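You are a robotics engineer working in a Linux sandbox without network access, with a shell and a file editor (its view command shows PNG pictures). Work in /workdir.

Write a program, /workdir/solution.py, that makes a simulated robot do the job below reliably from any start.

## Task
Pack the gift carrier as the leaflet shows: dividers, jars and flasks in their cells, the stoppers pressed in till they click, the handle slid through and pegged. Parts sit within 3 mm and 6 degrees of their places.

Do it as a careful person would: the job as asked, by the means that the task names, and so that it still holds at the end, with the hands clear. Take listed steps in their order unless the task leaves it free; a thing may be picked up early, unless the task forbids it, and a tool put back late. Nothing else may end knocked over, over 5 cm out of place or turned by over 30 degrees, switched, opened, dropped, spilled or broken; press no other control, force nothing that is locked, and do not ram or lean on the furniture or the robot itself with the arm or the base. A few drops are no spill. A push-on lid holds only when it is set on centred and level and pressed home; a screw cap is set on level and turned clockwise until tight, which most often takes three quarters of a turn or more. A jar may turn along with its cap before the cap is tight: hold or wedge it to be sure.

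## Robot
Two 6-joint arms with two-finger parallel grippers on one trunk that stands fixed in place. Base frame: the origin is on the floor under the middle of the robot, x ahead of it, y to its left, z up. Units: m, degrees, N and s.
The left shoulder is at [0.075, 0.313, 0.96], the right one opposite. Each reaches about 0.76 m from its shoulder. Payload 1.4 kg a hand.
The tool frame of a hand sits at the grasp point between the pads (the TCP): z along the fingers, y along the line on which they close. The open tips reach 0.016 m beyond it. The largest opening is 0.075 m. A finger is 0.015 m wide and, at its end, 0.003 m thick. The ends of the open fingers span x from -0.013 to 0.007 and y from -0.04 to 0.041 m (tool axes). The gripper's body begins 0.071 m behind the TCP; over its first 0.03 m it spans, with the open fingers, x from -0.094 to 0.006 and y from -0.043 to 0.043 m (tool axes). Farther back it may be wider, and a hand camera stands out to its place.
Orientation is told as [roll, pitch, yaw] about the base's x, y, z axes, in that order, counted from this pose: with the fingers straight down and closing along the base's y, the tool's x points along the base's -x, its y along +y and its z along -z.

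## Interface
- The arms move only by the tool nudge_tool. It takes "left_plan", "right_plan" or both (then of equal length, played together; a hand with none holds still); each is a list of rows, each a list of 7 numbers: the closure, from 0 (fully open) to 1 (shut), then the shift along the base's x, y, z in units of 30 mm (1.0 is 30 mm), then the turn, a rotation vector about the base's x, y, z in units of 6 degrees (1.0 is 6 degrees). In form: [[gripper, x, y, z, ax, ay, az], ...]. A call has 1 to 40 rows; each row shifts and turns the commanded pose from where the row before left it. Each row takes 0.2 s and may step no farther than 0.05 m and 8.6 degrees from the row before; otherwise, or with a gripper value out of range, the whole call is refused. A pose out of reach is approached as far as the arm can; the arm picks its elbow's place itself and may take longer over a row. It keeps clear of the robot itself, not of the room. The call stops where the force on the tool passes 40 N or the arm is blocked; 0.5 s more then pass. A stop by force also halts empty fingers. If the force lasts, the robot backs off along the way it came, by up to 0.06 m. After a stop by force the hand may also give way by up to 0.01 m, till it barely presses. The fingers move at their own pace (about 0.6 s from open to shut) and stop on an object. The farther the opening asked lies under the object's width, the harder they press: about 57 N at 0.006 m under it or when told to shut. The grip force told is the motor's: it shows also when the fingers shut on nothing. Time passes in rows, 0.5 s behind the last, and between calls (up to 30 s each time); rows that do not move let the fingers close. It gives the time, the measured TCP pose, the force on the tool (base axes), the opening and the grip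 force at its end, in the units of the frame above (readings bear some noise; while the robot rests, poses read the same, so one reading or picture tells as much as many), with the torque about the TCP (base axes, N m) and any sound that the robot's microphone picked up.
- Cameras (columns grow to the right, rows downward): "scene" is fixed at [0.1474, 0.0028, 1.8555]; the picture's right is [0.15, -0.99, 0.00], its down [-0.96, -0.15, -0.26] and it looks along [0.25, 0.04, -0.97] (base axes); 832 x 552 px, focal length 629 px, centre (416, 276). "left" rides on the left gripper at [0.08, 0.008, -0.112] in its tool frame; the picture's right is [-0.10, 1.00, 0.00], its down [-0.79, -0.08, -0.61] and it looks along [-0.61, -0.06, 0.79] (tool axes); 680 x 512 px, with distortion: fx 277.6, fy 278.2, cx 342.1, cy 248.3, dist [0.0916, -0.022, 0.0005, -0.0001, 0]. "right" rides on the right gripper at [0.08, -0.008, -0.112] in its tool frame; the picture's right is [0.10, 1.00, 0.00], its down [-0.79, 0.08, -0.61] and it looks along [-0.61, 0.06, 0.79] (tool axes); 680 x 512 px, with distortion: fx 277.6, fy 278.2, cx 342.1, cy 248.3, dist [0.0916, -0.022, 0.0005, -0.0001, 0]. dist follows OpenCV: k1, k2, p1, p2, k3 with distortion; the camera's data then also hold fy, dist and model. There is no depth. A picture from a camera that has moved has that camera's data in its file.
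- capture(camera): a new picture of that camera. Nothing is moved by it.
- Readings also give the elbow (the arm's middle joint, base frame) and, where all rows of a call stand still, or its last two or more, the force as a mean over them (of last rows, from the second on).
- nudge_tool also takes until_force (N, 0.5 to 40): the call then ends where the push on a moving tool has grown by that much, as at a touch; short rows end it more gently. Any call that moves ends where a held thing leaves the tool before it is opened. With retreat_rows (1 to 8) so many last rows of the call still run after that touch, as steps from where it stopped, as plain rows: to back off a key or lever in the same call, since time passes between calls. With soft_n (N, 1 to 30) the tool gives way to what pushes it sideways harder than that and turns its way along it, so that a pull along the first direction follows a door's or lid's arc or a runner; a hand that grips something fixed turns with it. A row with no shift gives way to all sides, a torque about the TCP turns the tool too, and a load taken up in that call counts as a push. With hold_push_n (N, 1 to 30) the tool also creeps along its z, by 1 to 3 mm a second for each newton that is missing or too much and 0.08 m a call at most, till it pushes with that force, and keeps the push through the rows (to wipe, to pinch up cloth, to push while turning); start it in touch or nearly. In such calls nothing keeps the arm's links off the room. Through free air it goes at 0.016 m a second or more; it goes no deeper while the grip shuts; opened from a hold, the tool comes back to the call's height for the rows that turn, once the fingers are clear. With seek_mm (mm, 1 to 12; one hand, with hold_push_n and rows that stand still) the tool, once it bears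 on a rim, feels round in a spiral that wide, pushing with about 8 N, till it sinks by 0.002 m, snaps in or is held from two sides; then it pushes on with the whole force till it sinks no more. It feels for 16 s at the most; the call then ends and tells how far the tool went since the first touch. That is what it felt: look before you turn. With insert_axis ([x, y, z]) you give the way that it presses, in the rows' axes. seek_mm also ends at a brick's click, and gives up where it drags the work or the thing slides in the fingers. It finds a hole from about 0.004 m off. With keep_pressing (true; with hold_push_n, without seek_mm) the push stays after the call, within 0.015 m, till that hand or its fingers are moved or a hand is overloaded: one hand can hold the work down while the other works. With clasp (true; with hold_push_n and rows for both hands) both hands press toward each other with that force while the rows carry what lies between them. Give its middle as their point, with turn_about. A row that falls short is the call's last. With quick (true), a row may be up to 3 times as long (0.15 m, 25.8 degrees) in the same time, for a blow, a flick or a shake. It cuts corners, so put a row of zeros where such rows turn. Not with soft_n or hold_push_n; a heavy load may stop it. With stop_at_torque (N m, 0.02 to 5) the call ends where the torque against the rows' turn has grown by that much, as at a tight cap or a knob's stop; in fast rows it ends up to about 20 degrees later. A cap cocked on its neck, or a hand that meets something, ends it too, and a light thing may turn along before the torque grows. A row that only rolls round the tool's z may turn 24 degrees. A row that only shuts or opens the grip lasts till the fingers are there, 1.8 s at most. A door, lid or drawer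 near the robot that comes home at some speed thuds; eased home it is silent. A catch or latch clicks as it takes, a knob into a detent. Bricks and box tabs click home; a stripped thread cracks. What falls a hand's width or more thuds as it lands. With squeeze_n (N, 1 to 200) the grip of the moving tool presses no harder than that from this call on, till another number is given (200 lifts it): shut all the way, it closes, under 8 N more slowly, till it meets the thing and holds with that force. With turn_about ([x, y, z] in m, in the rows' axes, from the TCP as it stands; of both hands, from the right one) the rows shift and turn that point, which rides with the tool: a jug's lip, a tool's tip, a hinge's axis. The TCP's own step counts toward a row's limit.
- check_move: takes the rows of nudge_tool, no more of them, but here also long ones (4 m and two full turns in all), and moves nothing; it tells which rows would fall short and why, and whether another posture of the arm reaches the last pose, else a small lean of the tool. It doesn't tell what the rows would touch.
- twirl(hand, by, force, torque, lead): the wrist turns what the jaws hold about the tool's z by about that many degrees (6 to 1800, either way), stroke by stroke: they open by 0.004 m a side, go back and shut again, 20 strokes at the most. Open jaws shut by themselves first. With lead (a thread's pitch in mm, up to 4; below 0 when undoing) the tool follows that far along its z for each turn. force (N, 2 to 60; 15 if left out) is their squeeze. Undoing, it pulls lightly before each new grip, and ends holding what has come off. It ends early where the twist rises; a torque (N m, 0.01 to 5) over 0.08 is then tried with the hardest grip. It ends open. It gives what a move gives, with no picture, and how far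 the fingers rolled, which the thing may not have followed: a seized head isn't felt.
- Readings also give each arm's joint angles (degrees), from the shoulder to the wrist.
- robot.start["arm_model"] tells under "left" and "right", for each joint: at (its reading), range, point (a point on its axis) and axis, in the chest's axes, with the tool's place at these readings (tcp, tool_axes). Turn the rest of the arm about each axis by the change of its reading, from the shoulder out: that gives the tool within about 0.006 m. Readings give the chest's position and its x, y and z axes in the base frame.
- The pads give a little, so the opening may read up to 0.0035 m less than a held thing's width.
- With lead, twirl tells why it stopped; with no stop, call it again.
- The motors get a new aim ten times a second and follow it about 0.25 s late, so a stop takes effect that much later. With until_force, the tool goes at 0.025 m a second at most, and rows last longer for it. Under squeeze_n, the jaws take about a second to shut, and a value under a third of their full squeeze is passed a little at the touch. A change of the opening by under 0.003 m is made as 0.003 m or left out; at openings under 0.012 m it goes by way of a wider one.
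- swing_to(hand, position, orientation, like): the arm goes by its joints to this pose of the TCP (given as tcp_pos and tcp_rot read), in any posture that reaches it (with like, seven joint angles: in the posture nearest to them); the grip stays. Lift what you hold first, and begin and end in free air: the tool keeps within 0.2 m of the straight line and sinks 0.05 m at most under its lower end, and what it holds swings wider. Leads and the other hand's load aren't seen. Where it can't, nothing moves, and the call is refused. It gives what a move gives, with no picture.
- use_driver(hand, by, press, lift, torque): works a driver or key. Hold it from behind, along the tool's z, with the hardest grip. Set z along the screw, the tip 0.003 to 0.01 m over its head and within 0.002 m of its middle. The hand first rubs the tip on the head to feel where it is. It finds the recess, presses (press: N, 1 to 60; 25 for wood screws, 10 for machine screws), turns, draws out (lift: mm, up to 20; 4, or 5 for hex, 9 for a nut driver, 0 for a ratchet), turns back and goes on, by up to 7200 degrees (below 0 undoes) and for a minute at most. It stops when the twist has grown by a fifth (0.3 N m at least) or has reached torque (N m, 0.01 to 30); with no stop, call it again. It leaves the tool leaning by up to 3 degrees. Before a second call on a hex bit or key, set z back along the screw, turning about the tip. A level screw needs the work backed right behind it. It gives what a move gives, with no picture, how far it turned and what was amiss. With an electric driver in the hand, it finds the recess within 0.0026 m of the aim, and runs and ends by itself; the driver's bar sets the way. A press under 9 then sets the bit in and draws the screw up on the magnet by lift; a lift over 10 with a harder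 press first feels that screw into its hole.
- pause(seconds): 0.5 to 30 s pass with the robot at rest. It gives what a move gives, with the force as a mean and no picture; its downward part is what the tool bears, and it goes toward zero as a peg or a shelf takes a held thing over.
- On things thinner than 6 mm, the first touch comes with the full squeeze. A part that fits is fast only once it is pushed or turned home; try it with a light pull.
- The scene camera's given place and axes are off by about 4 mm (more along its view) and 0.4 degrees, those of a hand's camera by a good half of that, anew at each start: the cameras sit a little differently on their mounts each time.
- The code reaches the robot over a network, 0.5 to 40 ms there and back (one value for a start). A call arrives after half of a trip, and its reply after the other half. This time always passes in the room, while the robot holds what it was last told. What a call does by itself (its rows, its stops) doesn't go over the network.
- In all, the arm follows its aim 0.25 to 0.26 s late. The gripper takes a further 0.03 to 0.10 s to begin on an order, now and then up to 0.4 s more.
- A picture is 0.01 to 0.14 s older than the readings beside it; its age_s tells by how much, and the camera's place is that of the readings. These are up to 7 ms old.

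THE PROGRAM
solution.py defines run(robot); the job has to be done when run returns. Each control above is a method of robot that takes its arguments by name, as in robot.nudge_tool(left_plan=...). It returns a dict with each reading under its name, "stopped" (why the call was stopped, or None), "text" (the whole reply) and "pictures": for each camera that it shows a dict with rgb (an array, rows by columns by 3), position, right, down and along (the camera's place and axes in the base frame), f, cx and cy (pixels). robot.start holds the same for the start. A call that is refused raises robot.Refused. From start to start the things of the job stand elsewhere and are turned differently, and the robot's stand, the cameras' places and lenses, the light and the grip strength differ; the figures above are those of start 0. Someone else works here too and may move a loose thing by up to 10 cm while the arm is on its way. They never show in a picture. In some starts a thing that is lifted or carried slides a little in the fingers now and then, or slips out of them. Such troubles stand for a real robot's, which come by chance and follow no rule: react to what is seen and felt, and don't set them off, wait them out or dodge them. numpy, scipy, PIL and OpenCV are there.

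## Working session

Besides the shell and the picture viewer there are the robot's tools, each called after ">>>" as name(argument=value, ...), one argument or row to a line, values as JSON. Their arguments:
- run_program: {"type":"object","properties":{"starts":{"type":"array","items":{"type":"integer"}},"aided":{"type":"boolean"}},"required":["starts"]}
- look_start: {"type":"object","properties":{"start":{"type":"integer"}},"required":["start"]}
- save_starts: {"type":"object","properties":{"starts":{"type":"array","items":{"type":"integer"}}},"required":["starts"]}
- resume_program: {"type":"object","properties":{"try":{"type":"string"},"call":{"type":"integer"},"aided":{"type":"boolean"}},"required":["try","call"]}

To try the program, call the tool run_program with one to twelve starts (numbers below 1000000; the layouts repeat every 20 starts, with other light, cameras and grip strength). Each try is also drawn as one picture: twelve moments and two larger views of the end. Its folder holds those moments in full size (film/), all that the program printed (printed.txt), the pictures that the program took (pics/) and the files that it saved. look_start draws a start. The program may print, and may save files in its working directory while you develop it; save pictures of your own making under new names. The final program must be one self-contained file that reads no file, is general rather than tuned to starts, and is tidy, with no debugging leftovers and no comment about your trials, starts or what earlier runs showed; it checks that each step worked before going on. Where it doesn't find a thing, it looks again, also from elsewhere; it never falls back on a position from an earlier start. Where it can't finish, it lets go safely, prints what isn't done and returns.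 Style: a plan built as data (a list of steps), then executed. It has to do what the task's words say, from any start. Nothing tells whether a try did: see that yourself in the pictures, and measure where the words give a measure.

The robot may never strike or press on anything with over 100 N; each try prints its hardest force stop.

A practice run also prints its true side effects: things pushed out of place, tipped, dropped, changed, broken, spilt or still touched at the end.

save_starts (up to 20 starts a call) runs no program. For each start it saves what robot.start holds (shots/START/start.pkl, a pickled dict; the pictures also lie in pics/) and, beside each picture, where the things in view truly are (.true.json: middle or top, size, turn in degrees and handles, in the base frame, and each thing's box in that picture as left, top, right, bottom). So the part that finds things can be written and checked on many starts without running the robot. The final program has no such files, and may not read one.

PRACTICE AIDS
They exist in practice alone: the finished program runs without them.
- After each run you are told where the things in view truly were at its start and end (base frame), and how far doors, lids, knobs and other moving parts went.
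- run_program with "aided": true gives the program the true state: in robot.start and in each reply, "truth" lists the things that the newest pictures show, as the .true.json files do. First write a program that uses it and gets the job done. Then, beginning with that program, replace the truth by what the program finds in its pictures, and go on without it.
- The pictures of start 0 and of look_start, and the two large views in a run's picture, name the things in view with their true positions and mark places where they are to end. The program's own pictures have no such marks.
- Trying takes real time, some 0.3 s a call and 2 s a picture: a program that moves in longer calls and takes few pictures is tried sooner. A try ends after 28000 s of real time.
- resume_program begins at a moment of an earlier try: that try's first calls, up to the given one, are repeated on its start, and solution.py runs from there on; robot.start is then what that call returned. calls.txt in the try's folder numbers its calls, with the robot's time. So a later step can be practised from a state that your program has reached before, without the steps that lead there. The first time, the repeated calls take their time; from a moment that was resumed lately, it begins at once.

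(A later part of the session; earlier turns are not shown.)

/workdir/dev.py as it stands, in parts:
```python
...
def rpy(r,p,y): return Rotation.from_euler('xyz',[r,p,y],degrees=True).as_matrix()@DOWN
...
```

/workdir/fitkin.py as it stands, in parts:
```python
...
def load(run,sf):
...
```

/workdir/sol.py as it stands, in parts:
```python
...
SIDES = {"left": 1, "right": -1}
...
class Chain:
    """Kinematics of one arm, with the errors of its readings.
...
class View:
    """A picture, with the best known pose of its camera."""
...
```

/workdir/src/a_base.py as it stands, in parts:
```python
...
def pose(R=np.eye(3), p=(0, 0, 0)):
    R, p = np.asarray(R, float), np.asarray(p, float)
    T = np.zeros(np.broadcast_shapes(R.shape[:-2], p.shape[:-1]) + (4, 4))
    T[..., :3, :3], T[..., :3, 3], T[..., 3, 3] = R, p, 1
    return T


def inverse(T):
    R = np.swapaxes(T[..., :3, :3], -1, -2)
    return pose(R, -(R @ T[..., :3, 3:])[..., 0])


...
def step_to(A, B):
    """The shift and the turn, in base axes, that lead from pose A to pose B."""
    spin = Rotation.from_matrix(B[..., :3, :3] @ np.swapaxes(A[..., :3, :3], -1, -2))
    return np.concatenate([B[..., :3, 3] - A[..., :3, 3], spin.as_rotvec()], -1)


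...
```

```bash
cd /workdir; cat src/h_arm.py; cat dev.py; cat mont.py
```

```text
# ---------------------------------------------------------------- moving an arm

ROOM = 20 * MM
JOINT_COST = np.array([0.45, 0.4, 0.3, 0.2, 0.17, 0.12])


class Arm:
    """An arm with its hand. `goal` is the true pose that it is sent to, and `lead` what its soft joints need on top."""

    def __init__(self, rig, side):
        self.rig, self.side = rig, side
        self.chain = Chain(rig.reply, side)
        self.body = hand_solids(side)
        self.aim, self.lead = self.read, np.zeros(6)
        self.closure = 0.0
        self.held, self.grip = None, None

    def reading(self, name):
        return self.rig.reply[f"{self.side}_{name}"]

    @property
    def read(self):
        return pose(Rotation.from_euler("xyz", self.reading("tcp_rot"), degrees=True).as_matrix() @ DOWN, self.reading("tcp_pos"))

    @property
    def q(self):
        return self.chain.true_angles(self.read)

    @property
    def T(self):
        return self.chain.place(self.q)

    @property
    def goal(self):
        return self.chain.place(self.chain.true_angles(stepped(self.aim, -self.lead)))

    @property
    def opening(self):
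        return self.reading("opening")

    def links(self, q):
        """Both ends and the radius of the upper arm, the forearm and the two parts of the wrist."""
        _, points, axes = self.chain.frames(q)
        shoulder, elbow, bend, wrist = np.moveaxis(points[..., 1:5, :], -2, 0)
        across = axes[..., 4, :]
        ends = [(shoulder, elbow), (elbow, bend), (bend, wrist + 0.05 * across), (wrist, wrist + 0.07 * across)]
        return [(*np.moveaxis(carry(self.chain.stand, np.stack(pair, -2)), -2, 0), radius)
                for pair, radius in zip(ends, (0.05, 0.048, 0.042, 0.038))]

    def solids(self, q):
        fingers = sum((box((back, front), (s * self.opening / 2 / MM, s * (self.opening / 2 / MM + thick)), (z, ahead))
                       for (ahead, *_), (z, front, back, thick) in zip(FINGER, FINGER[1:]) for s in (1, -1)), Solids())
        return sum((rod(*link) for link in self.links(q)), (self.body + fingers).at(self.chain.place(q)))

    def pieces(self):
        """The hand and the arm as convex sets of points, for what they cover in a picture."""
        hand = [carry(self.T, piece) for piece in finger_pieces(self.opening) + self.body.skins(0.02)]
        return hand + [rod(*link).skins(0.04)[0] for link in self.links(self.q)]

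    def clearance(self, q, solids, opening, load=()):
        """How much room the arm has at each of a stack of joint angles; `load` are points that ride with the tool."""
        balls, radii = hand_balls(self.side, opening)
        load = np.reshape(load, (-1, 3))
        points, radii = [carry(self.chain.place(q), np.r_[balls, load])], [radii, np.zeros(len(load))]
        for (a, b, radius), count in zip(self.links(q)[1:], (7, 3, 3)):
            points.append(np.linspace(a, b, count, axis=-2))
            radii.append(np.full(count, radius))
        return solids.gap(np.concatenate(points, -2), np.concatenate(radii)).min(axis=-1)

    def send(self, aims, rest=0, **options):
        """Commands a run of poses, as they are read, and tells why the call was stopped, if it was."""
        aims = np.array([self.aim, *aims] + [[self.aim, *aims][-1]] * rest)
        rows = np.c_[np.full(len(aims) - 1, self.closure), step_to(aims[:-1], aims[1:]) / np.repeat([30 * MM, 6 * DEG], 3)]
        for first in range(0, len(rows), 40):
            self.rig.reply = self.rig.robot.nudge_tool(**{f"{self.side}_plan": rows[first:first + 40].tolist()}, **options)
            self.aim = aims[min(first + 40, len(rows))]
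            stopped = self.rig.reply["stopped"] or ("out of reach" if "out of reach" in self.rig.reply["text"] else None)
            if stopped:
                self.aim = self.read
                self.lead = np.zeros(6)
                return stopped
        return None

    def paced(self, poses, pace):
        """Poses along a finely sampled path, one for each row, that start and end gently."""
        steps = step_to(poses[:-1], poses[1:])
        along = np.r_[0, np.cumsum(np.maximum(norm(steps[:, :3]), 0.3 * norm(steps[:, 3:])) + 1e-9)]
        count = int(along[-1] / pace + 1.9)
        speeds = np.minimum(1, 0.4 * np.minimum(np.arange(count) + 1, count - np.arange(count)))
        while along[-1] / speeds.sum() * speeds.max() > pace:
            speeds = np.insert(speeds, len(speeds) // 2, min(1, speeds.max() + 0.2))
        at = np.interp(np.cumsum(speeds) / speeds.sum() * along[-1], along, np.arange(len(along)))
        whole = np.minimum(at.astype(int), len(steps) - 1)
        return list(stepped(poses[whole], steps[whole] * (at - whole)[:, None]))

    def line(self, *targets, pace=12 * MM, rest=1, **options):
        """Moves the tool in straight lines through true poses."""
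        aims = []
        for a, b in zip((self.goal, *targets), targets):
            q = self.chain.solve(stepped(a, step_to(a, b) * np.linspace(0, 1, 12)[:, None]))
            if self.chain.slack(q).min() <= -2 * DEG:
                raise Trouble("the way leads out of reach")
            aims += self.paced(stepped(self.chain.as_read(q), self.lead), pace)
        return self.send(aims, rest, **options)

    def settle(self, target, point=np.zeros(3), within=0.8 * MM, tries=6):
        """Brings a point that rides with the tool to where it is with the tool at the target."""
        stopped = self.line(target, rest=2)
        for attempt in range(tries):
            T = self.T
            miss, spin = (carry(target, point[None]) - carry(T, point[None]))[0], step_to(T, target)[3:]
            if stopped or (norm(miss) < within and norm(spin) < 1.2 * DEG):
                break
            spin = spin * (norm(spin) > 0.8 * DEG)
            change = np.r_[miss - np.cross(spin, T[:3, :3] @ point), spin] * (1 if attempt == 0 else 0.7)
            self.lead = self.lead + change
            if norm(self.lead[:3]) > 30 * MM:
                raise Trouble("the hand does not get to its place")
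            stopped = self.send([stepped(self.aim, change / 2), stepped(self.aim, change)], rest=1)
        return stopped

    def open_to(self, opening):
        self.closure = float(np.clip(1 - opening / OPEN, 0, 1))
        return self.send([], rest=2)

    def route(self, goal, solids, opening):
        """Joint angles to pass on a free way to the goal, found in a lazily checked road map."""
        load = carry(self.grip, self.held.kind.skin) if self.held else ()
        ends = np.array([self.q, goal])
        places, spare = self.chain.place(ends), self.clearance(ends, solids, opening, load) - 1 * MM

        def lean(q):
            return angle_between((self.chain.place(q) @ self.grip)[..., :3, 2], EZ) if self.held and self.held.kind.filled else 0 * q[..., 0]

        def free(q):
            apart = step_to(places[:, None], self.chain.place(q))
            need = np.min(spare[:, None] + 0.2 * norm(apart[..., :3]) + 0.015 * norm(apart[..., 3:]), axis=0)
            return (self.clearance(q, solids, opening, load) > np.minimum(need, ROOM)) & (lean(q) < lean(ends).max() + 12 * DEG)

        for spread in (0, 0.25, 0.45, 0.8):
            draw = self.rig.draw
            blend = np.clip(draw.uniform(-0.5, 1.5, (1500 if spread else 0, 1)), 0, 1)
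            nodes = ends[0] + blend * (goal - ends[0]) + spread * draw.normal(size=(len(blend), 6)) * draw.uniform(size=blend.shape)
            nodes = nodes[(self.chain.slack(nodes) > 3 * DEG) & (lean(nodes) < lean(ends).max() + 8 * DEG)][:300]
            nodes = np.r_[ends, nodes[free(nodes)][:70]] if len(nodes) else ends
            length = norm((nodes[:, None] - nodes) * JOINT_COST)
            cost, checked = length + 0.03, set()
            for _ in range(250):
                before = dijkstra(cost, indices=1, return_predecessors=True)[1]
                if before[0] < 0:
                    break
                path = [0]
                while path[-1] != 1:
                    path.append(before[path[-1]])
                for a, b in zip(path, path[1:]):
                    if (a, b) not in checked and not free(np.linspace(nodes[a], nodes[b], int(length[a, b] / 0.007) + 3)).all():
                        cost[a, b] = cost[b, a] = 0
                        break
                    checked.add((a, b))
                else:
                    return nodes[path]
        raise Trouble(f"no free way for the {self.side} arm")

    def travel(self, goal, opening=None, rest=2):
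        """Goes to true joint angles round all that is known to stand in the way, setting the opening meanwhile."""
        widest = max(self.opening, opening or 0)
        path = self.route(goal, self.rig.obstacles(self), widest)
        if opening is not None:
            self.closure = 1 - opening / OPEN
        self.lead = self.lead * bool(self.held)
        aims = []
        for a, b in zip(path, path[1:]):
            poses = stepped(self.chain.as_read(np.linspace(a, b, 40)), self.lead)
            aims += self.paced(poses if aims else np.r_[self.aim[None], poses[1:]], (28 if self.held else 40) * MM)
        stopped = self.send(aims, rest)
        if stopped:
            raise Trouble(f"the {self.side} arm was stopped on its way: {stopped}")

    def look(self):
        view = View(self.side, self.rig.robot.capture(camera=self.side)["pictures"][self.side], opening=self.opening)
        view.read = view.T @ inverse(self.chain.given_mount)
        view.T = self.chain.camera(view.read)
        view.cover(self.pieces()[:-4] + self.rig.other(self).pieces())
        return view


import pickle,time
from sol import *
from mont import mont
np.set_printoptions(precision=2,suppress=True,linewidth=200)
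def rpy(r,p,y): return Rotation.from_euler('xyz',[r,p,y],degrees=True).as_matrix()@DOWN
U=np.array([1000]*3+[1/DEG]*3)
def loadlog(path):
    D=pickle.load(open(path,'rb')); chains={h:Chain(D['start'],h) for h in SIDES}; V=[]
    for l in D['log']:
        h=l['cam']
        if h=='scene': v=View(h,l['pic'])
        else:
            v=View(h,l['pic'],None,l['read'][h+'_opening'])
            v.read=pose(v.T[:3,:3]@chains[h].given_mount[:3,:3].T,l['read'][h+'_tcp_pos'])
        v.tag=l['tag']; v.all=l['read']; V.append(v)
    return D,chains,V
def ortho(v,T,xr,yr,s=8,grid=10,gamma=0.8):
    """picture of the plane z=0 of frame T; x to the right, y up (mm)"""
    xs=np.arange(xr[0],xr[1],1/s)+.5/s; ys=np.arange(yr[1],yr[0],-1/s)-.5/s
    P=np.stack([*np.meshgrid(xs,ys),np.zeros((len(ys),len(xs)))],-1)*MM
    uv=v.project(P@T[:3,:3].T+T[:3,3]).astype(np.float32)
    im=cv2.remap(v.rgb,uv,None,cv2.INTER_CUBIC); im=(255*(im/255.)**gamma).astype(np.uint8)
    o=im.copy()
    for x in np.arange(np.ceil(xr[0]/grid)*grid,xr[1],grid):
        u=int((x-xr[0])*s); cv2.line(o,(u,0),(u,len(ys)),(0,255,255),1); cv2.putText(im,'%d'%x,(u+1,len(ys)-3),0,.35,(255,255,255),1)
    for y in np.arange(np.ceil(yr[0]/grid)*grid,yr[1],grid):
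        u=int((yr[1]-y)*s); cv2.line(o,(0,u),(len(xs),u),(0,255,255),1); cv2.putText(im,'%d'%y,(1,u-1),0,.35,(255,255,255),1)
    return cv2.addWeighted(im,.75,o,.25,0)
def plane(T,o,x,y): return T@pose(np.stack([x,y,np.cross(x,y)],1),np.array(o)*MM)
def tpose(t):
    c=np.array(t['centre']); c[2]=t['foot_top_z'][0]; return pose(turn(EZ*t['yaw']*DEG),c)
def overlay(v,items,s=3,pad=15,others=Solids(),crop=True,flip=True,gamma=.8,box_=None):
    P=[]
    for sh,T in items:
        p,t,seen=sh.outline(carry(inverse(T),v.T[None,:3,3])[0]); p=carry(T,p[seen]); p=p[in_sight(v,p,others+sh.opaque.at(T))]; P.append(v.project(p))
    A=np.concatenate(P)
    lo,hi=(np.maximum(A.min(0)-pad,0).astype(int),np.minimum(A.max(0)+pad,v.size).astype(int)) if len(A) and crop else (np.array([0,0]),v.size)
    if box_ is not None: s=min(box_/(hi-lo).max(),8)
    im=cv2.resize(v.rgb[lo[1]:hi[1],lo[0]:hi[0]],None,fx=s,fy=s,interpolation=cv2.INTER_CUBIC); im=(255*(im/255.)**gamma).astype(np.uint8)
    for k,p in enumerate(P):
        for u in ((p-lo+.5)*s-.5): cv2.circle(im,tuple((u*16).astype(int)),14,[(0,255,255),(255,255,255),(0,255,0),(255,0,255),(80,120,255)][k%5],-1,cv2.LINE_AA,4)
    return im[::-1,::-1] if flip and v.name!='scene' else im
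def fitdims(make,d0,insts,V,free=None,iters=(5,3,2,2,2),vs=(.5,.12),verbose=True,others=None,centres=None):
    """joint fit of dimensions, instance poses (list of [T,ways]) and small view corrections; make(d)-> shape or list of shapes per instance"""
    d=dict(d0); keys=free or list(d); insts=[[T,w] for T,w in insts]; VT=[v.T.copy() for v in V]
    ofs=np.cumsum([len(keys)]+[w.shape[1] for _,w in insts]); n=ofs[-1]+6*len(V); tot=np.zeros(n)
    if centres is not None: tot[ofs[-1]:]=np.concatenate([step_to(c,v.T)/np.repeat([vs[0]*MM,vs[1]*DEG],3) for c,v in zip(centres,V)])
    mk=lambda d:(lambda s:s if isinstance(s,list) else [s]*len(insts))(make(d))
    for reach in iters:
        S=mk(d); SS=[]
        for k in keys:
            e=dict(d); e[k]+=1e-4; SS.append(mk(e))
        Js=[];Wh=[];St=[]
        for vi,v in enumerate(V):
            for ii,(T,w) in enumerate(insts):
                eye=carry(inverse(T),v.T[None,:3,3])[0]; p,t,seen=S[ii].outline(eye); P=carry(T,p); t=t@T[:3,:3].T
                oth=sum([S[j].opaque.at(insts[j][0]) for j in range(len(insts))],others or Solids())
                seen&=in_sight(v,P,oth)&(abs(np.sum(unit(P-v.T[:3,3])*t,-1))<.97)
                if seen.sum()<5: continue
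                P=P[seen]; px=v.project(P); nr=unit(v.project(P+1e-4*t[seen])-px)[:,::-1]*[-1,1]
                B=np.stack([np.sum((v.project(P+1e-5*a)-px)*nr,-1) for a in np.eye(3)],1)/1e-5
                J=np.zeros((len(P),n))
                for k,s2 in enumerate(SS):
                    p2=s2[ii].outline(eye)[0]
                    if len(p2)==len(p): J[:,k]=np.sum((carry(T,p2)[seen]-P)*B,1)/1e-4*2
                J[:,ofs[ii]:ofs[ii+1]]=np.c_[B,np.cross(P-T[:3,3],B)]@w
                J[:,ofs[-1]+6*vi:ofs[-1]+6*vi+6]=-np.c_[B*vs[0]*MM,np.cross(P-v.T[:3,3],B)*vs[1]*DEG]
                a,b=edge_peaks(v,px,nr,reach); Js.append(J.astype(np.float32));Wh.append(a);St.append(b)
        J=np.concatenate(Js);Wh=np.concatenate(Wh);St=np.concatenate(St); x=np.zeros(n)
        for blur in np.linspace(reach/2,max(.7,reach/4),5):
            miss=Wh-(J@x)[:,None]; w=St*np.exp(-.5*(miss/blur)**2); pull=(w**2*miss).sum(1)/((w**2).sum(1)+1e-12); Wt=J.T*(w.max(1)*.5/blur**2)
            H=Wt@J+np.eye(n); x+=np.linalg.solve(H,Wt@pull-tot-x)
        tot+=x
        for k,key in enumerate(keys): d[key]+=2*x[k]
        for ii in range(len(insts)): insts[ii][0]=stepped(insts[ii][0],insts[ii][1]@x[ofs[ii]:ofs[ii+1]])
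        for vi,v in enumerate(V): v.T=stepped(v.T,x[ofs[-1]+6*vi:][:6]*np.repeat([vs[0]*MM,vs[1]*DEG],3))
    sd=np.sqrt(np.diag(np.linalg.inv(H)))
    if verbose: print('score %.2f n %d'%(w.max(1).mean(),len(w)),' '.join('%s=%.2f(%.2f)'%(k,d[k],2*sd[i]) for i,k in enumerate(keys)))
    return d,[i[0] for i in insts]
def bestviews(V,P,n,k=2,oth=Solids(),span=None):
    sc=[]
    for v in V:
        if v.name=='scene': sc.append(0);continue
        d=v.T[:3,3]-P; pts=P[None] if span is None else span
        sc.append(in_sight(v,pts,oth).all()*max(unit(d)@n,0)/norm(d))
    return np.argsort(sc)[::-1][:k]
def orthos(V,P,xr,yr,k=2,s=8,grid=10,oth=Solids()):
    c=carry(P,np.array([[np.mean(xr),np.mean(yr),0],[xr[0]*.8+xr[1]*.2,np.mean(yr),0],[xr[0]*.2+xr[1]*.8,np.mean(yr),0]])*MM)
    out=[]
    for i in bestviews(V,c[0],P[:3,2],k,oth,c):
        im=ortho(V[i],P,xr,yr,s=s,grid=grid); cv2.putText(im,'v%d'%i,(40,15),0,.5,(255,255,255),1); out.append(im)
    return out
def truth(n):
    import json
    out={}
    for c in('left','right','scene'):
        for t in json.load(open(f'/workdir/shots/{n}/pics/000_{c}.true.json'))['things']: out[(t['name'],tuple(t['centre']))]=t
    return list(out.values())
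import cv2, numpy as np
def mont(ims,cols,path,scale=1.0,labels=None):
    ims=[cv2.resize(i,None,fx=scale,fy=scale,interpolation=cv2.INTER_AREA if scale<1 else cv2.INTER_CUBIC) if scale!=1 else i.copy() for i in ims]
    h=max(i.shape[0] for i in ims); w=max(i.shape[1] for i in ims)
    rows=(len(ims)+cols-1)//cols
    out=np.zeros((rows*h,cols*w,3),np.uint8)
    for k,i in enumerate(ims):
        i=np.ascontiguousarray(i)
        cv2.putText(i,str(labels[k] if labels else k),(3,15),0,0.5,(255,255,0),1)
        out[k//cols*h:k//cols*h+i.shape[0],k%cols*w:k%cols*w+i.shape[1]]=i
    cv2.imwrite(path,out[...,::-1])
```

```bash
cd /workdir; cat t12.py; cat solution.py; cat lib.py; ls runs; ls pics | head; cat start0/pics/000_left.json
```

```text
from dev import *
for n in range(0,20,3):
    S=pickle.load(open(f'shots/{n}/start.pkl','rb'))
    class R: reply=S
    for h in SIDES:
        a=Arm(R,h); v=View(h,S['pictures'][h]); print(step_to(a.chain.given_mount,inverse(a.read)@v.T)*U,end=' ')
    print()
print(S['pictures']['left']['position'],S['pictures']['left']['right'])
a=Arm(R,'left'); c=a.chain; print(c.low/DEG,c.high/DEG)
rng=np.random.default_rng(0)
q=rng.uniform(c.low+8*DEG,c.high-8*DEG,(600000,6)); q[:,0]=rng.uniform(-1.3,1.1,len(q)); T=c.tool(q); C=T@c.mount
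ok=(T[:,2,3]>.97)&(C[:,2,3]<1.22)&(T[:,2,2]<-.45)&(T[:,0,3]<.57)&(T[:,0,3]>.2)&(T[:,1,3]>-.02)&(T[:,1,3]<.62)
q=q[ok]; so=box((-500,2000),(-2000,2000),(0,955))+box((600,2000),(-2000,2000),(0,1100))+box((-500,140),(-150,150),(0,2000))
ok=a.clearance(q,so,OPEN)>0.008; q=q[ok][:5000]; print(len(q))
G=np.stack(np.meshgrid(np.arange(.25,.63,.04),np.arange(-.12,.62,.04),[.80]),-1).reshape(-1,3)
v=View('left',S['pictures']['left']); v.T=c.mount; v.cover(finger_pieces(.03)+a.body.skins(.02)); cv2.imwrite('v/a.png',(v.rgb*(.4+.6*v.free[...,None])).astype(np.uint8)[...,::-1])
C=c.tool(q)@c.mount; L=carry(inverse(C),G); v.T=np.eye(4); vis=sample(v.free,np.round(v.project(L)))>0
d=G-C[:,None,:3,3]; r=norm(d); d=d/r[...,None]
Inf=(np.eye(3)-d[...,None]*d[...,None,:])*(vis*np.clip(-d[...,2]/.75,0,1)**2/r**2)[...,None,None]
pr=np.diag(np.r_[ERROR_SPREAD[:12],np.repeat([.4*MM,.1*DEG],3),TRUNK_SPREAD]**-2.)
def info(x):
    J=camera_jacobian(c,c.tool(x)); p=J[:,:6]*JOINT_PLAY; return J.T@np.linalg.inv(p@p.T+np.diag(np.repeat([.4*MM,.06*DEG],3)**2))@J
K=np.array([info(x) for x in q])
w=rng.uniform(c.low+8*DEG,c.high-8*DEG,(400000,6)); T=c.tool(w); ok=(T[:,2,3]>.78)&(T[:,2,3]<.97)&(T[:,2,2]<-.5)&(T[:,0,3]>.28)&(T[:,0,3]<.6)&(T[:,1,3]>-.12)&(T[:,1,3]<.58); w=w[ok][:200]
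JW=[]
for x in w:
    J=camera_jacobian(c,c.tool(x)); T=c.tool(x); JW.append(J[:3]+np.cross(J[3:].T,T[:3,3]-(T@c.mount)[:3,3]).T)
JW=np.concatenate(JW); Q=JW.T@JW/len(w)
# the world's gauge is set by the boards, so the stand counts as free
def val(A,Kk): return np.log(np.linalg.det(A+3*np.eye(3))).mean(-1), np.sqrt(np.einsum('ij,...ji->...',Q,np.linalg.inv(Kk+pr)))*1000
N=11; sel=list(rng.integers(len(q),size=N))
for it in range(3*N):
    k=it%N; rest=sel[:k]+sel[k+1:]; cov,err=val(Inf[rest].sum(0)+Inf,K[rest].sum(0)+K); sel[k]=np.argmax(cov-2*np.log(err))
print(cov[sel[k]],err[sel[k]],vis[sel].sum(0).reshape(-1,10).T)
park=c.angles(pose(rpy(0,-10,0),[.27,.47,1.03])); print(park/DEG)
P=np.r_[[park],q[sel]]; Dm=norm((P[:,None]-P)*JOINT_COST); o=list(range(N+1)); tl=lambda o:sum(Dm[a,b] for a,b in zip(o,o[1:]+o[:1]))
for _ in range(20000):
    i,j=sorted(rng.integers(1,N+1,2)); o2=o[:i]+o[i:j+1][::-1]+o[j+1:]
    if tl(o2)<tl(o): o=o2
print(tl(o)); print(np.round(P[o]/DEG).astype(int).tolist()); print(c.tool(P[o])[:,:3,3])
import sys; sys.path.insert(0,'/workdir')
from lib import *
def run(robot):
    b=Bot(robot); rng=np.random.default_rng(2); L=[]
    park={h:pose(rpy(0,-10,0),[0.27,0.47*s,1.03]) for h,s in(('left',1),('right',-1))}
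    for h in park: b.move(h,park[h],quiet=True)
    h='left'; c=b.ch[h]
    def rec(tag):
        q=c.angles(b.read(h)); qc=c.angles(b.cmd[h]); L.append((tag,b.last['time'],qc,q,b.last[h+'_ft_force'],b.last[h+'_torque']))
        print(tag,b.last['time'],np.degrees(qc-q),np.degrees(q-q0),b.last[h+'_ft_force'])
    T=pose(rpy(0,-20,-20),[.45,.2,.99]); q0=c.angles(T)
    b.move(h,T,quiet=True); rec('arr')
    for i in range(3): b.last=robot.pause(seconds=1.5); rec('pause')
    for i in range(2): b.rows(h,[np.zeros(6)]*3,quiet=True); rec('zero')
    st=np.radians([.15,.15,.15,.3,.4,.6]); q=q0.copy()
    for s in [1]*8+[-1]*14+[1]*8:
        q=q+s*st; b.move(h,c.frames(q)[0],quiet=True); rec('s%d'%s)
    for i in range(2): b.last=robot.pause(seconds=3); rec('pause')
    pickle.dump(L,open('L.pkl','wb'))
    # carrier
    car=[t for t in robot.start['truth'] if 'gift' in t['name']][0]
    C=pose(turn(EZ*np.radians(car['yaw'])),[*car['centre'][:2],.76])
    b.move(h,park[h],quiet=True); h='right'
    R=C[:3,:3]@turn(EY*np.radians(10))@np.array([[1,0,0],[0,-1,0],[0,0,-1.]])
    if not b.ok(h,pose(R,C[:3,3]+[-.07,0,.1])): R=C[:3,:3]@np.array([[-1,0,0],[0,1,0],[0,0,-1.]])
    P=C[:3,3]+C[:3,:3]@[0,-.0675,.03]
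    print([b.ok(h,pose(R,P+[0,0,z])) for z in(0,.1,.2)])
    b.move(h,pose(R,P+[-.04,0,.2])); b.move(h,pose(R,P+[0,0,.07])); b.snap(h)
    b.move(h,pose(R,P+[0,0,.01]),joint=False,until_force=12); print(b.last['text'])
    b.move(h,b.cmd[h],g=1,still=4); b.snap(h)
    b.move(h,shift(b.cmd[h],np.array([-.09,0,0,0,0,0])),step=.01,joint=False)
    b.move(h,b.cmd[h],g=0,still=4)
    b.move(h,shift(b.cmd[h],np.array([0,0,-.06,0,0,0])),step=.005,joint=False,until_force=12); print(b.last['text'])
    for i in range(3):
        b.rows(h,[np.zeros(6)]*2)
    b.move(h,shift(b.cmd[h],np.array([0,0,.12,0,0,0])),joint=False)
import numpy as np, pickle, time
from k2 import *
np.set_printoptions(precision=2,suppress=True,linewidth=200)
MOUNT={h:pose(Rotation.from_euler('xyz',[-37.73,0,90+5.6*s],degrees=True).as_matrix(),[0.0797,0.0078*s,-0.112]) for h,s in(('left',1),('right',-1))}
def diff(A,B): return np.r_[A[:3,3]-B[:3,3],Rotation.from_matrix(A[:3,:3]@B[:3,:3].T).as_rotvec()]
def shift(T,d): return pose(turn(d[3:])@T[:3,:3],T[:3,3]+d[:3])
U=np.array([1000]*3+[57.3]*3)
class Bot:
    def __init__(s,robot):
        s.r=robot; s.last=robot.start; s.log=[]
        s.ch={h:Chain(robot.start,h) for h in('left','right')}
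        s.cmd={h:s.read(h) for h in s.ch}
        s.g={'left':0,'right':0}
    def read(s,h): return pose(rpy(*s.last[h+'_tcp_rot']),s.last[h+'_tcp_pos'])
    def ok(s,h,T,m=0.04):
        c=s.ch[h]; q=c.angles(T); return bool(((q>c.low+m)&(q<c.high-m)).all() and q[2]>0.2)
    def rows(s,h,rows,quiet=False,**k):
        for i in range(0,len(rows),40):
            s.last=s.r.nudge_tool(**{h+'_plan':[[float(s.g[h]),*map(float,r[:3]/0.03),*map(float,np.degrees(r[3:])/6)] for r in rows[i:i+40]]},**k)
        for r in rows: s.cmd[h]=shift(s.cmd[h],r)
        extra=[l for l in s.last['text'].split('\n') if not l.startswith(('time','left_','right_','chest','left joints','right joints'))]
        if not quiet or extra: print(h,'t',s.last['time'],'p',s.last[h+'_tcp_pos'],'err',diff(s.read(h),s.cmd[h])*U,'F',s.last[h+'_ft_force'],s.last[h+'_opening'],s.last[h+'_finger_force'],s.last['stopped'],extra)
        if s.last['stopped'] or any('reach' in e for e in extra): s.cmd[h]=s.read(h)
    def move(s,h,T,g=None,joint=True,step=0.04,still=0,**k):
        if g is not None: s.g[h]=g
        c=s.ch[h]
        if joint:
            a,b=c.angles(s.cmd[h]),c.angles(T); P=[c.frames(a+(b-a)*t)[0] for t in np.linspace(0,1,21)]
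            n=int(max(1,np.ceil(20*max(max(np.linalg.norm(diff(x,y)[:3])/step,np.linalg.norm(diff(x,y)[3:])/0.14) for x,y in zip(P,P[1:])))))
            P=[c.frames(a+(b-a)*t)[0] for t in np.linspace(0,1,n+1)]; rows=[diff(y,x) for x,y in zip(P,P[1:])]
        else:
            d=diff(T,s.cmd[h]); n=int(max(1,np.ceil(max(np.linalg.norm(d[:3])/step,np.linalg.norm(d[3:])/0.14)))); rows=[d/n]*n
        s.rows(h,rows+[np.zeros(6)]*still,**k)
    def snap(s,cam,tag=''):
        r=s.r.capture(camera=cam); p=r['pictures'][cam]
        s.log.append(dict(cam=cam,tag=tag,pic=p,read={k:v for k,v in s.last.items() if k not in('pictures','text')},truth=r.get('truth')))
        return p
    def save(s):
        pickle.dump(dict(start=s.r.start,log=s.log),open('log.pkl','wb'))
    def look(s,h,target,dist,rng,zmin,xmax=0.62,elev=(25,90),tries=5000,avoid=None):
        for _ in range(tries):
            az=rng.uniform(-np.pi,np.pi); el=np.radians(rng.uniform(*elev)); d=-np.array([np.cos(az)*np.cos(el),np.sin(az)*np.cos(el),np.sin(el)])
            ray=MOUNT[h][:3,:3]@unit([rng.uniform(-.2,.2),-0.48,1])
            R=turn(d*rng.uniform(-np.pi,np.pi))@Rotation.align_vectors([d],[ray])[0].as_matrix()
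            T=pose(R,np.array(target)-d*dist-R@MOUNT[h][:3,3])
            pts=np.array([[0,.04,.016],[0,-.04,.016],[-.094,.07,-.071],[-.094,-.07,-.071],[.1,0,-.1],[0,.07,-.071],[0,-.07,-.071],[-.044,0,-.2]])@R.T+T[:3,3]
            if s.ok(h,T,0.08) and (pts[:,2]>zmin(pts)).all() and pts[:,0].max()<xmax and pts[:,0].min()>0.2: return T
002_start0
003_start0
003_start16
004_start16
005_start16
{"position": [0.1526, 0.4972, 1.1115], "right": [0.0868, 0.9962, 0.0079], "down": [0.7875, -0.0735, 0.612], "along": [0.6102, -0.0468, -0.7908], "f": 277.6, "cx": 342.1, "cy": 248.3, "fy": 278.2, "dist": [0.0916, -0.022, 0.0005, -0.0001, 0], "model": "radial", "age_s": 0.046}
```

View /workdir/start0/pics/000_scene.png

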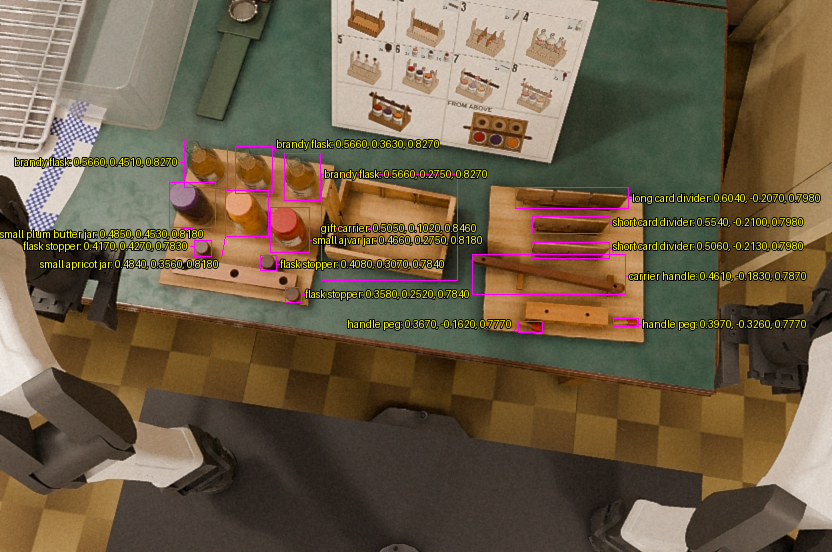

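```bash
cd /workdir; cat > t13.py <<'E'
from dev import *
D=pickle.load(open('runs/004_start16/log.pkl','rb'))
ch={h:Chain(D['start'],h) for h in SIDES}
for l in D['log'][:40]:
    h=l['cam']
    if h=='scene': continue
    v=View(h,l['pic']); r=pose(rpy(*l['read'][h+'_tcp_rot']),l['read'][h+'_tcp_pos'])
    print(h,step_to(ch[h].given_mount,inverse(r)@v.T)*U,l['pic']['age_s'])
for n in range(0,20,2):
    S=pickle.load(open(f'shots/{n}/start.pkl','rb'))
    for h in SIDES:
        r=pose(rpy(*S[h+'_tcp_rot']),S[h+'_tcp_pos']); v=View(h,S['pictures'][h]); print(step_to(ch[h].given_mount,inverse(r)@v.T)*U,end=' ')
    print()
print(S['text'][:1500])
E
python t13.py
```

```text
right [ 0.17 -0.87 -0.07 -0.03 -0.02 -0.02] 0.04
right [-1.04 -0.09  0.08 -0.01  0.03 -0.04] 0.03
right [ 0.55 -1.09 -0.37 -0.05 -0.01 -0.02] 0.019
right [ 0.97 -0.26 -0.34 -0.01 -0.07 -0.03] 0.047
right [-0.94  0.32  0.03  0.02  0.09 -0.01] 0.033
right [ 0.49 -1.3   0.21 -0.1  -0.09 -0.06] 0.043
right [-1.31 -0.1  -0.34 -0.04  0.06  0.04] 0.023
right [ 0.6  -0.34 -0.53 -0.06 -0.01  0.01] 0.045
right [-1.03 -0.4  -0.45 -0.03  0.09  0.  ] 0.023
right [ 0.97 -0.39 -0.14 -0.08  0.02 -0.03] 0.045
right [-0.1  -0.87 -0.51 -0.04 -0.02 -0.02] 0.025
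right [ 1.   -0.11 -0.29  0.   -0.01 -0.07] 0.016
right [-1.15 -0.1   0.6  -0.04  0.03 -0.03] 0.035
right [-1.07  0.7   0.08  0.01 -0.08 -0.02] 0.025
right [ 0.36 -0.49 -0.73 -0.03  0.   -0.07] 0.033
right [-0.73 -0.97 -0.48 -0.01  0.04 -0.02] 0.046
right [-0.61  0.72 -0.62  0.   -0.03 -0.  ] 0.043
right [-0.17  0.58 -0.95  0.06 -0.06 -0.06] 0.033
right [-0.18  0.78 -0.7   0.09 -0.02 -0.04] 0.038
right [-0.15 -0.86 -0.12 -0.04 -0.    0.02] 0.022
right [ 0.02 -0.81  0.03 -0.02  0.01  0.02] 0.048
right [-0.   -1.15 -0.29 -0.08 -0.   -0.08] 0.015
right [-0.61  0.76 -0.25 -0.02 -0.04 -0.05] 0.044
right [-0.03 -1.12  0.14 -0.08  0.02 -0.03] 0.029
right [-0.93  0.69  0.39  0.07 -0.01 -0.05] 0.03
right [-0.04 -1.03  0.02 -0.04  0.01 -0.05] 0.026
right [-0.88  0.22  0.7   0.02 -0.01 -0.04] 0.036
left [-0.58 -0.15  0.62 -0.01  0.04 -0.01] 0.044
left [-0.48 -0.2   0.81  0.02  0.   -0.09] 0.04
left [-0.01 -0.23  0.86  0.06  0.06 -0.03] 0.04
left [-0.19 -0.38  0.5  -0.03  0.03 -0.05] 0.023
left [-0.57 -0.39  0.74  0.03 -0.01 -0.02] 0.046
left [-0.69  0.18  0.56  0.06  0.   -0.09] 0.018
left [ 0.08 -0.18  0.9  -0.1  -0.03 -0.04] 0.029
left [ 0.04 -0.39  0.62 -0.04  0.06 -0.01] 0.033
left [-0.08 -0.51  0.56 -0.07  0.05 -0.  ] 0.015
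left [-0.27 -0.23  0.59  0.01  0.08 -0.04] 0.03
left [-0.07 -0.44  0.8  -0.04  0.03 -0.07] 0.014
left [ 0.31 -0.25  0.7  -0.1   0.02 -0.1 ] 0.038
[ 0.03 -0.95  0.75 -0.05 -0.05  0.08] [ 0.52 -1.38 -0.56  0.01 -0.07  0.1 ] 
[ 0.33  0.56  0.95 -0.03 -0.01 -0.05] [ 0.69  1.24 -0.55 -0.01  0.01 -0.  ] 
[-0.07  0.46  0.85 -0.08 -0.07 -0.04] [ 0.08  1.3  -0.46 -0.06 -0.05  0.07] 
[-0.99  0.43  0.47 -0.04  0.02  0.07] [-1.11  0.72 -0.33 -0.07 -0.08  0.1 ] 
[ 0.42 -0.38  0.72  0.08  0.01 -0.  ] [ 0.8  -0.9  -0.74  0.09  0.    0.08] 
[-0.52 -0.26  0.62 -0.08  0.06 -0.06] [-0.9  -1.01 -0.38 -0.07  0.08 -0.05] 
[ 0.34 -0.63  0.73  0.02  0.05 -0.09] [ 0.61 -1.06 -0.71 -0.01  0.03 -0.05] 
[ 0.32  0.1   1.04 -0.07 -0.   -0.01] [ 1.6   0.06 -0.68 -0.09  0.01 -0.03] 
[-0.36 -0.54  0.8  -0.03  0.04 -0.05] [-0.4  -0.79 -0.58  0.02 -0.01 -0.01] 
[-0.58 -0.06  0.59 -0.05 -0.    0.12] [-1.18  0.13 -0.36 -0.04  0.05  0.13] 
time: 0.0
left_tcp_pos: [0.2206, 0.5001, 1.0006]
left_tcp_rot: [0.4, 0.1, 0.7]
left_ft_force: [0.6, 0.5, 0.0]
left_torque: [0.01, 0.0, -0.04]
left_opening: 0.075
left_finger_force: 0.0
left_joint angles: [-44.2, 3.0, 0.0, 96.8, 79.9, 90.4, -43.6]
left_elbow: [0.084, 0.3239, 1.2239]
right_tcp_pos: [0.2886, -0.4128, 0.9996]
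right_tcp_rot: [-0.2, 0.6, -0.5]
right_ft_force: [1.0, -0.9, 0.6]
right_torque: [-0.03, 0.0, -0.01]
right_opening: 0.075
right_finger_force: 0.1
right_joint angles: [-22.3, 5.6, 0.0, 94.4, 80.5, 90.4, -21.8]
right_elbow: [0.102, -0.3171, 1.223]
chest position: [0.0002, -0.0002, 0.9598]
chest axes: [[1.0, -0.0002, 0.0], [0.0002, 1.0, 0.0], [0.0, 0.0, 1.0]]
```

```bash
cd /workdir; cat > t13.py <<'E'
from dev import *
for path in ('runs/004_start16/log.pkl','runs/003_start0/log.pkl'):
  D=pickle.load(open(path,'rb'))
  ch={h:Chain(D['start'],h) for h in SIDES}
  S=D['start']
  for h in SIDES:
    r=pose(rpy(*S[h+'_tcp_rot']),S[h+'_tcp_pos']); v=View(h,S['pictures'][h]); print('start',step_to(r@ch[h].given_mount,v.T)*U)
    X=[]
    for l in D['log']:
        if l['cam']!=h: continue
        v=View(h,l['pic']); r=pose(rpy(*l['read'][h+'_tcp_rot']),l['read'][h+'_tcp_pos'])
        X.append(step_to(r@ch[h].given_mount,v.T)*U)
    X=np.array(X); print(h,len(X),X.mean(0),X.std(0))
E
python t13.py
```

```text
start [ 0.36 -0.53 -0.8   0.03  0.04  0.05]
left 34 [ 0.39 -0.44 -0.48  0.    0.05  0.06] [0.2  0.19 0.17 0.03 0.03 0.04]
start [ 0.4  -0.79  0.57 -0.02 -0.01  0.01]
right 35 [ 0.56 -0.76  0.49  0.01  0.04  0.04] [0.17 0.16 0.13 0.03 0.02 0.03]
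start [-0.02 -0.94 -0.75  0.05 -0.05 -0.08]
left 36 [-0.2  -0.61 -0.78  0.03 -0.05 -0.05] [0.17 0.17 0.18 0.03 0.02 0.03]
start [-0.53 -1.37  0.57 -0.01 -0.07 -0.1 ]
right 36 [-0.61 -1.29  0.64  0.02 -0.04 -0.06] [0.2  0.17 0.14 0.03 0.03 0.03]
```

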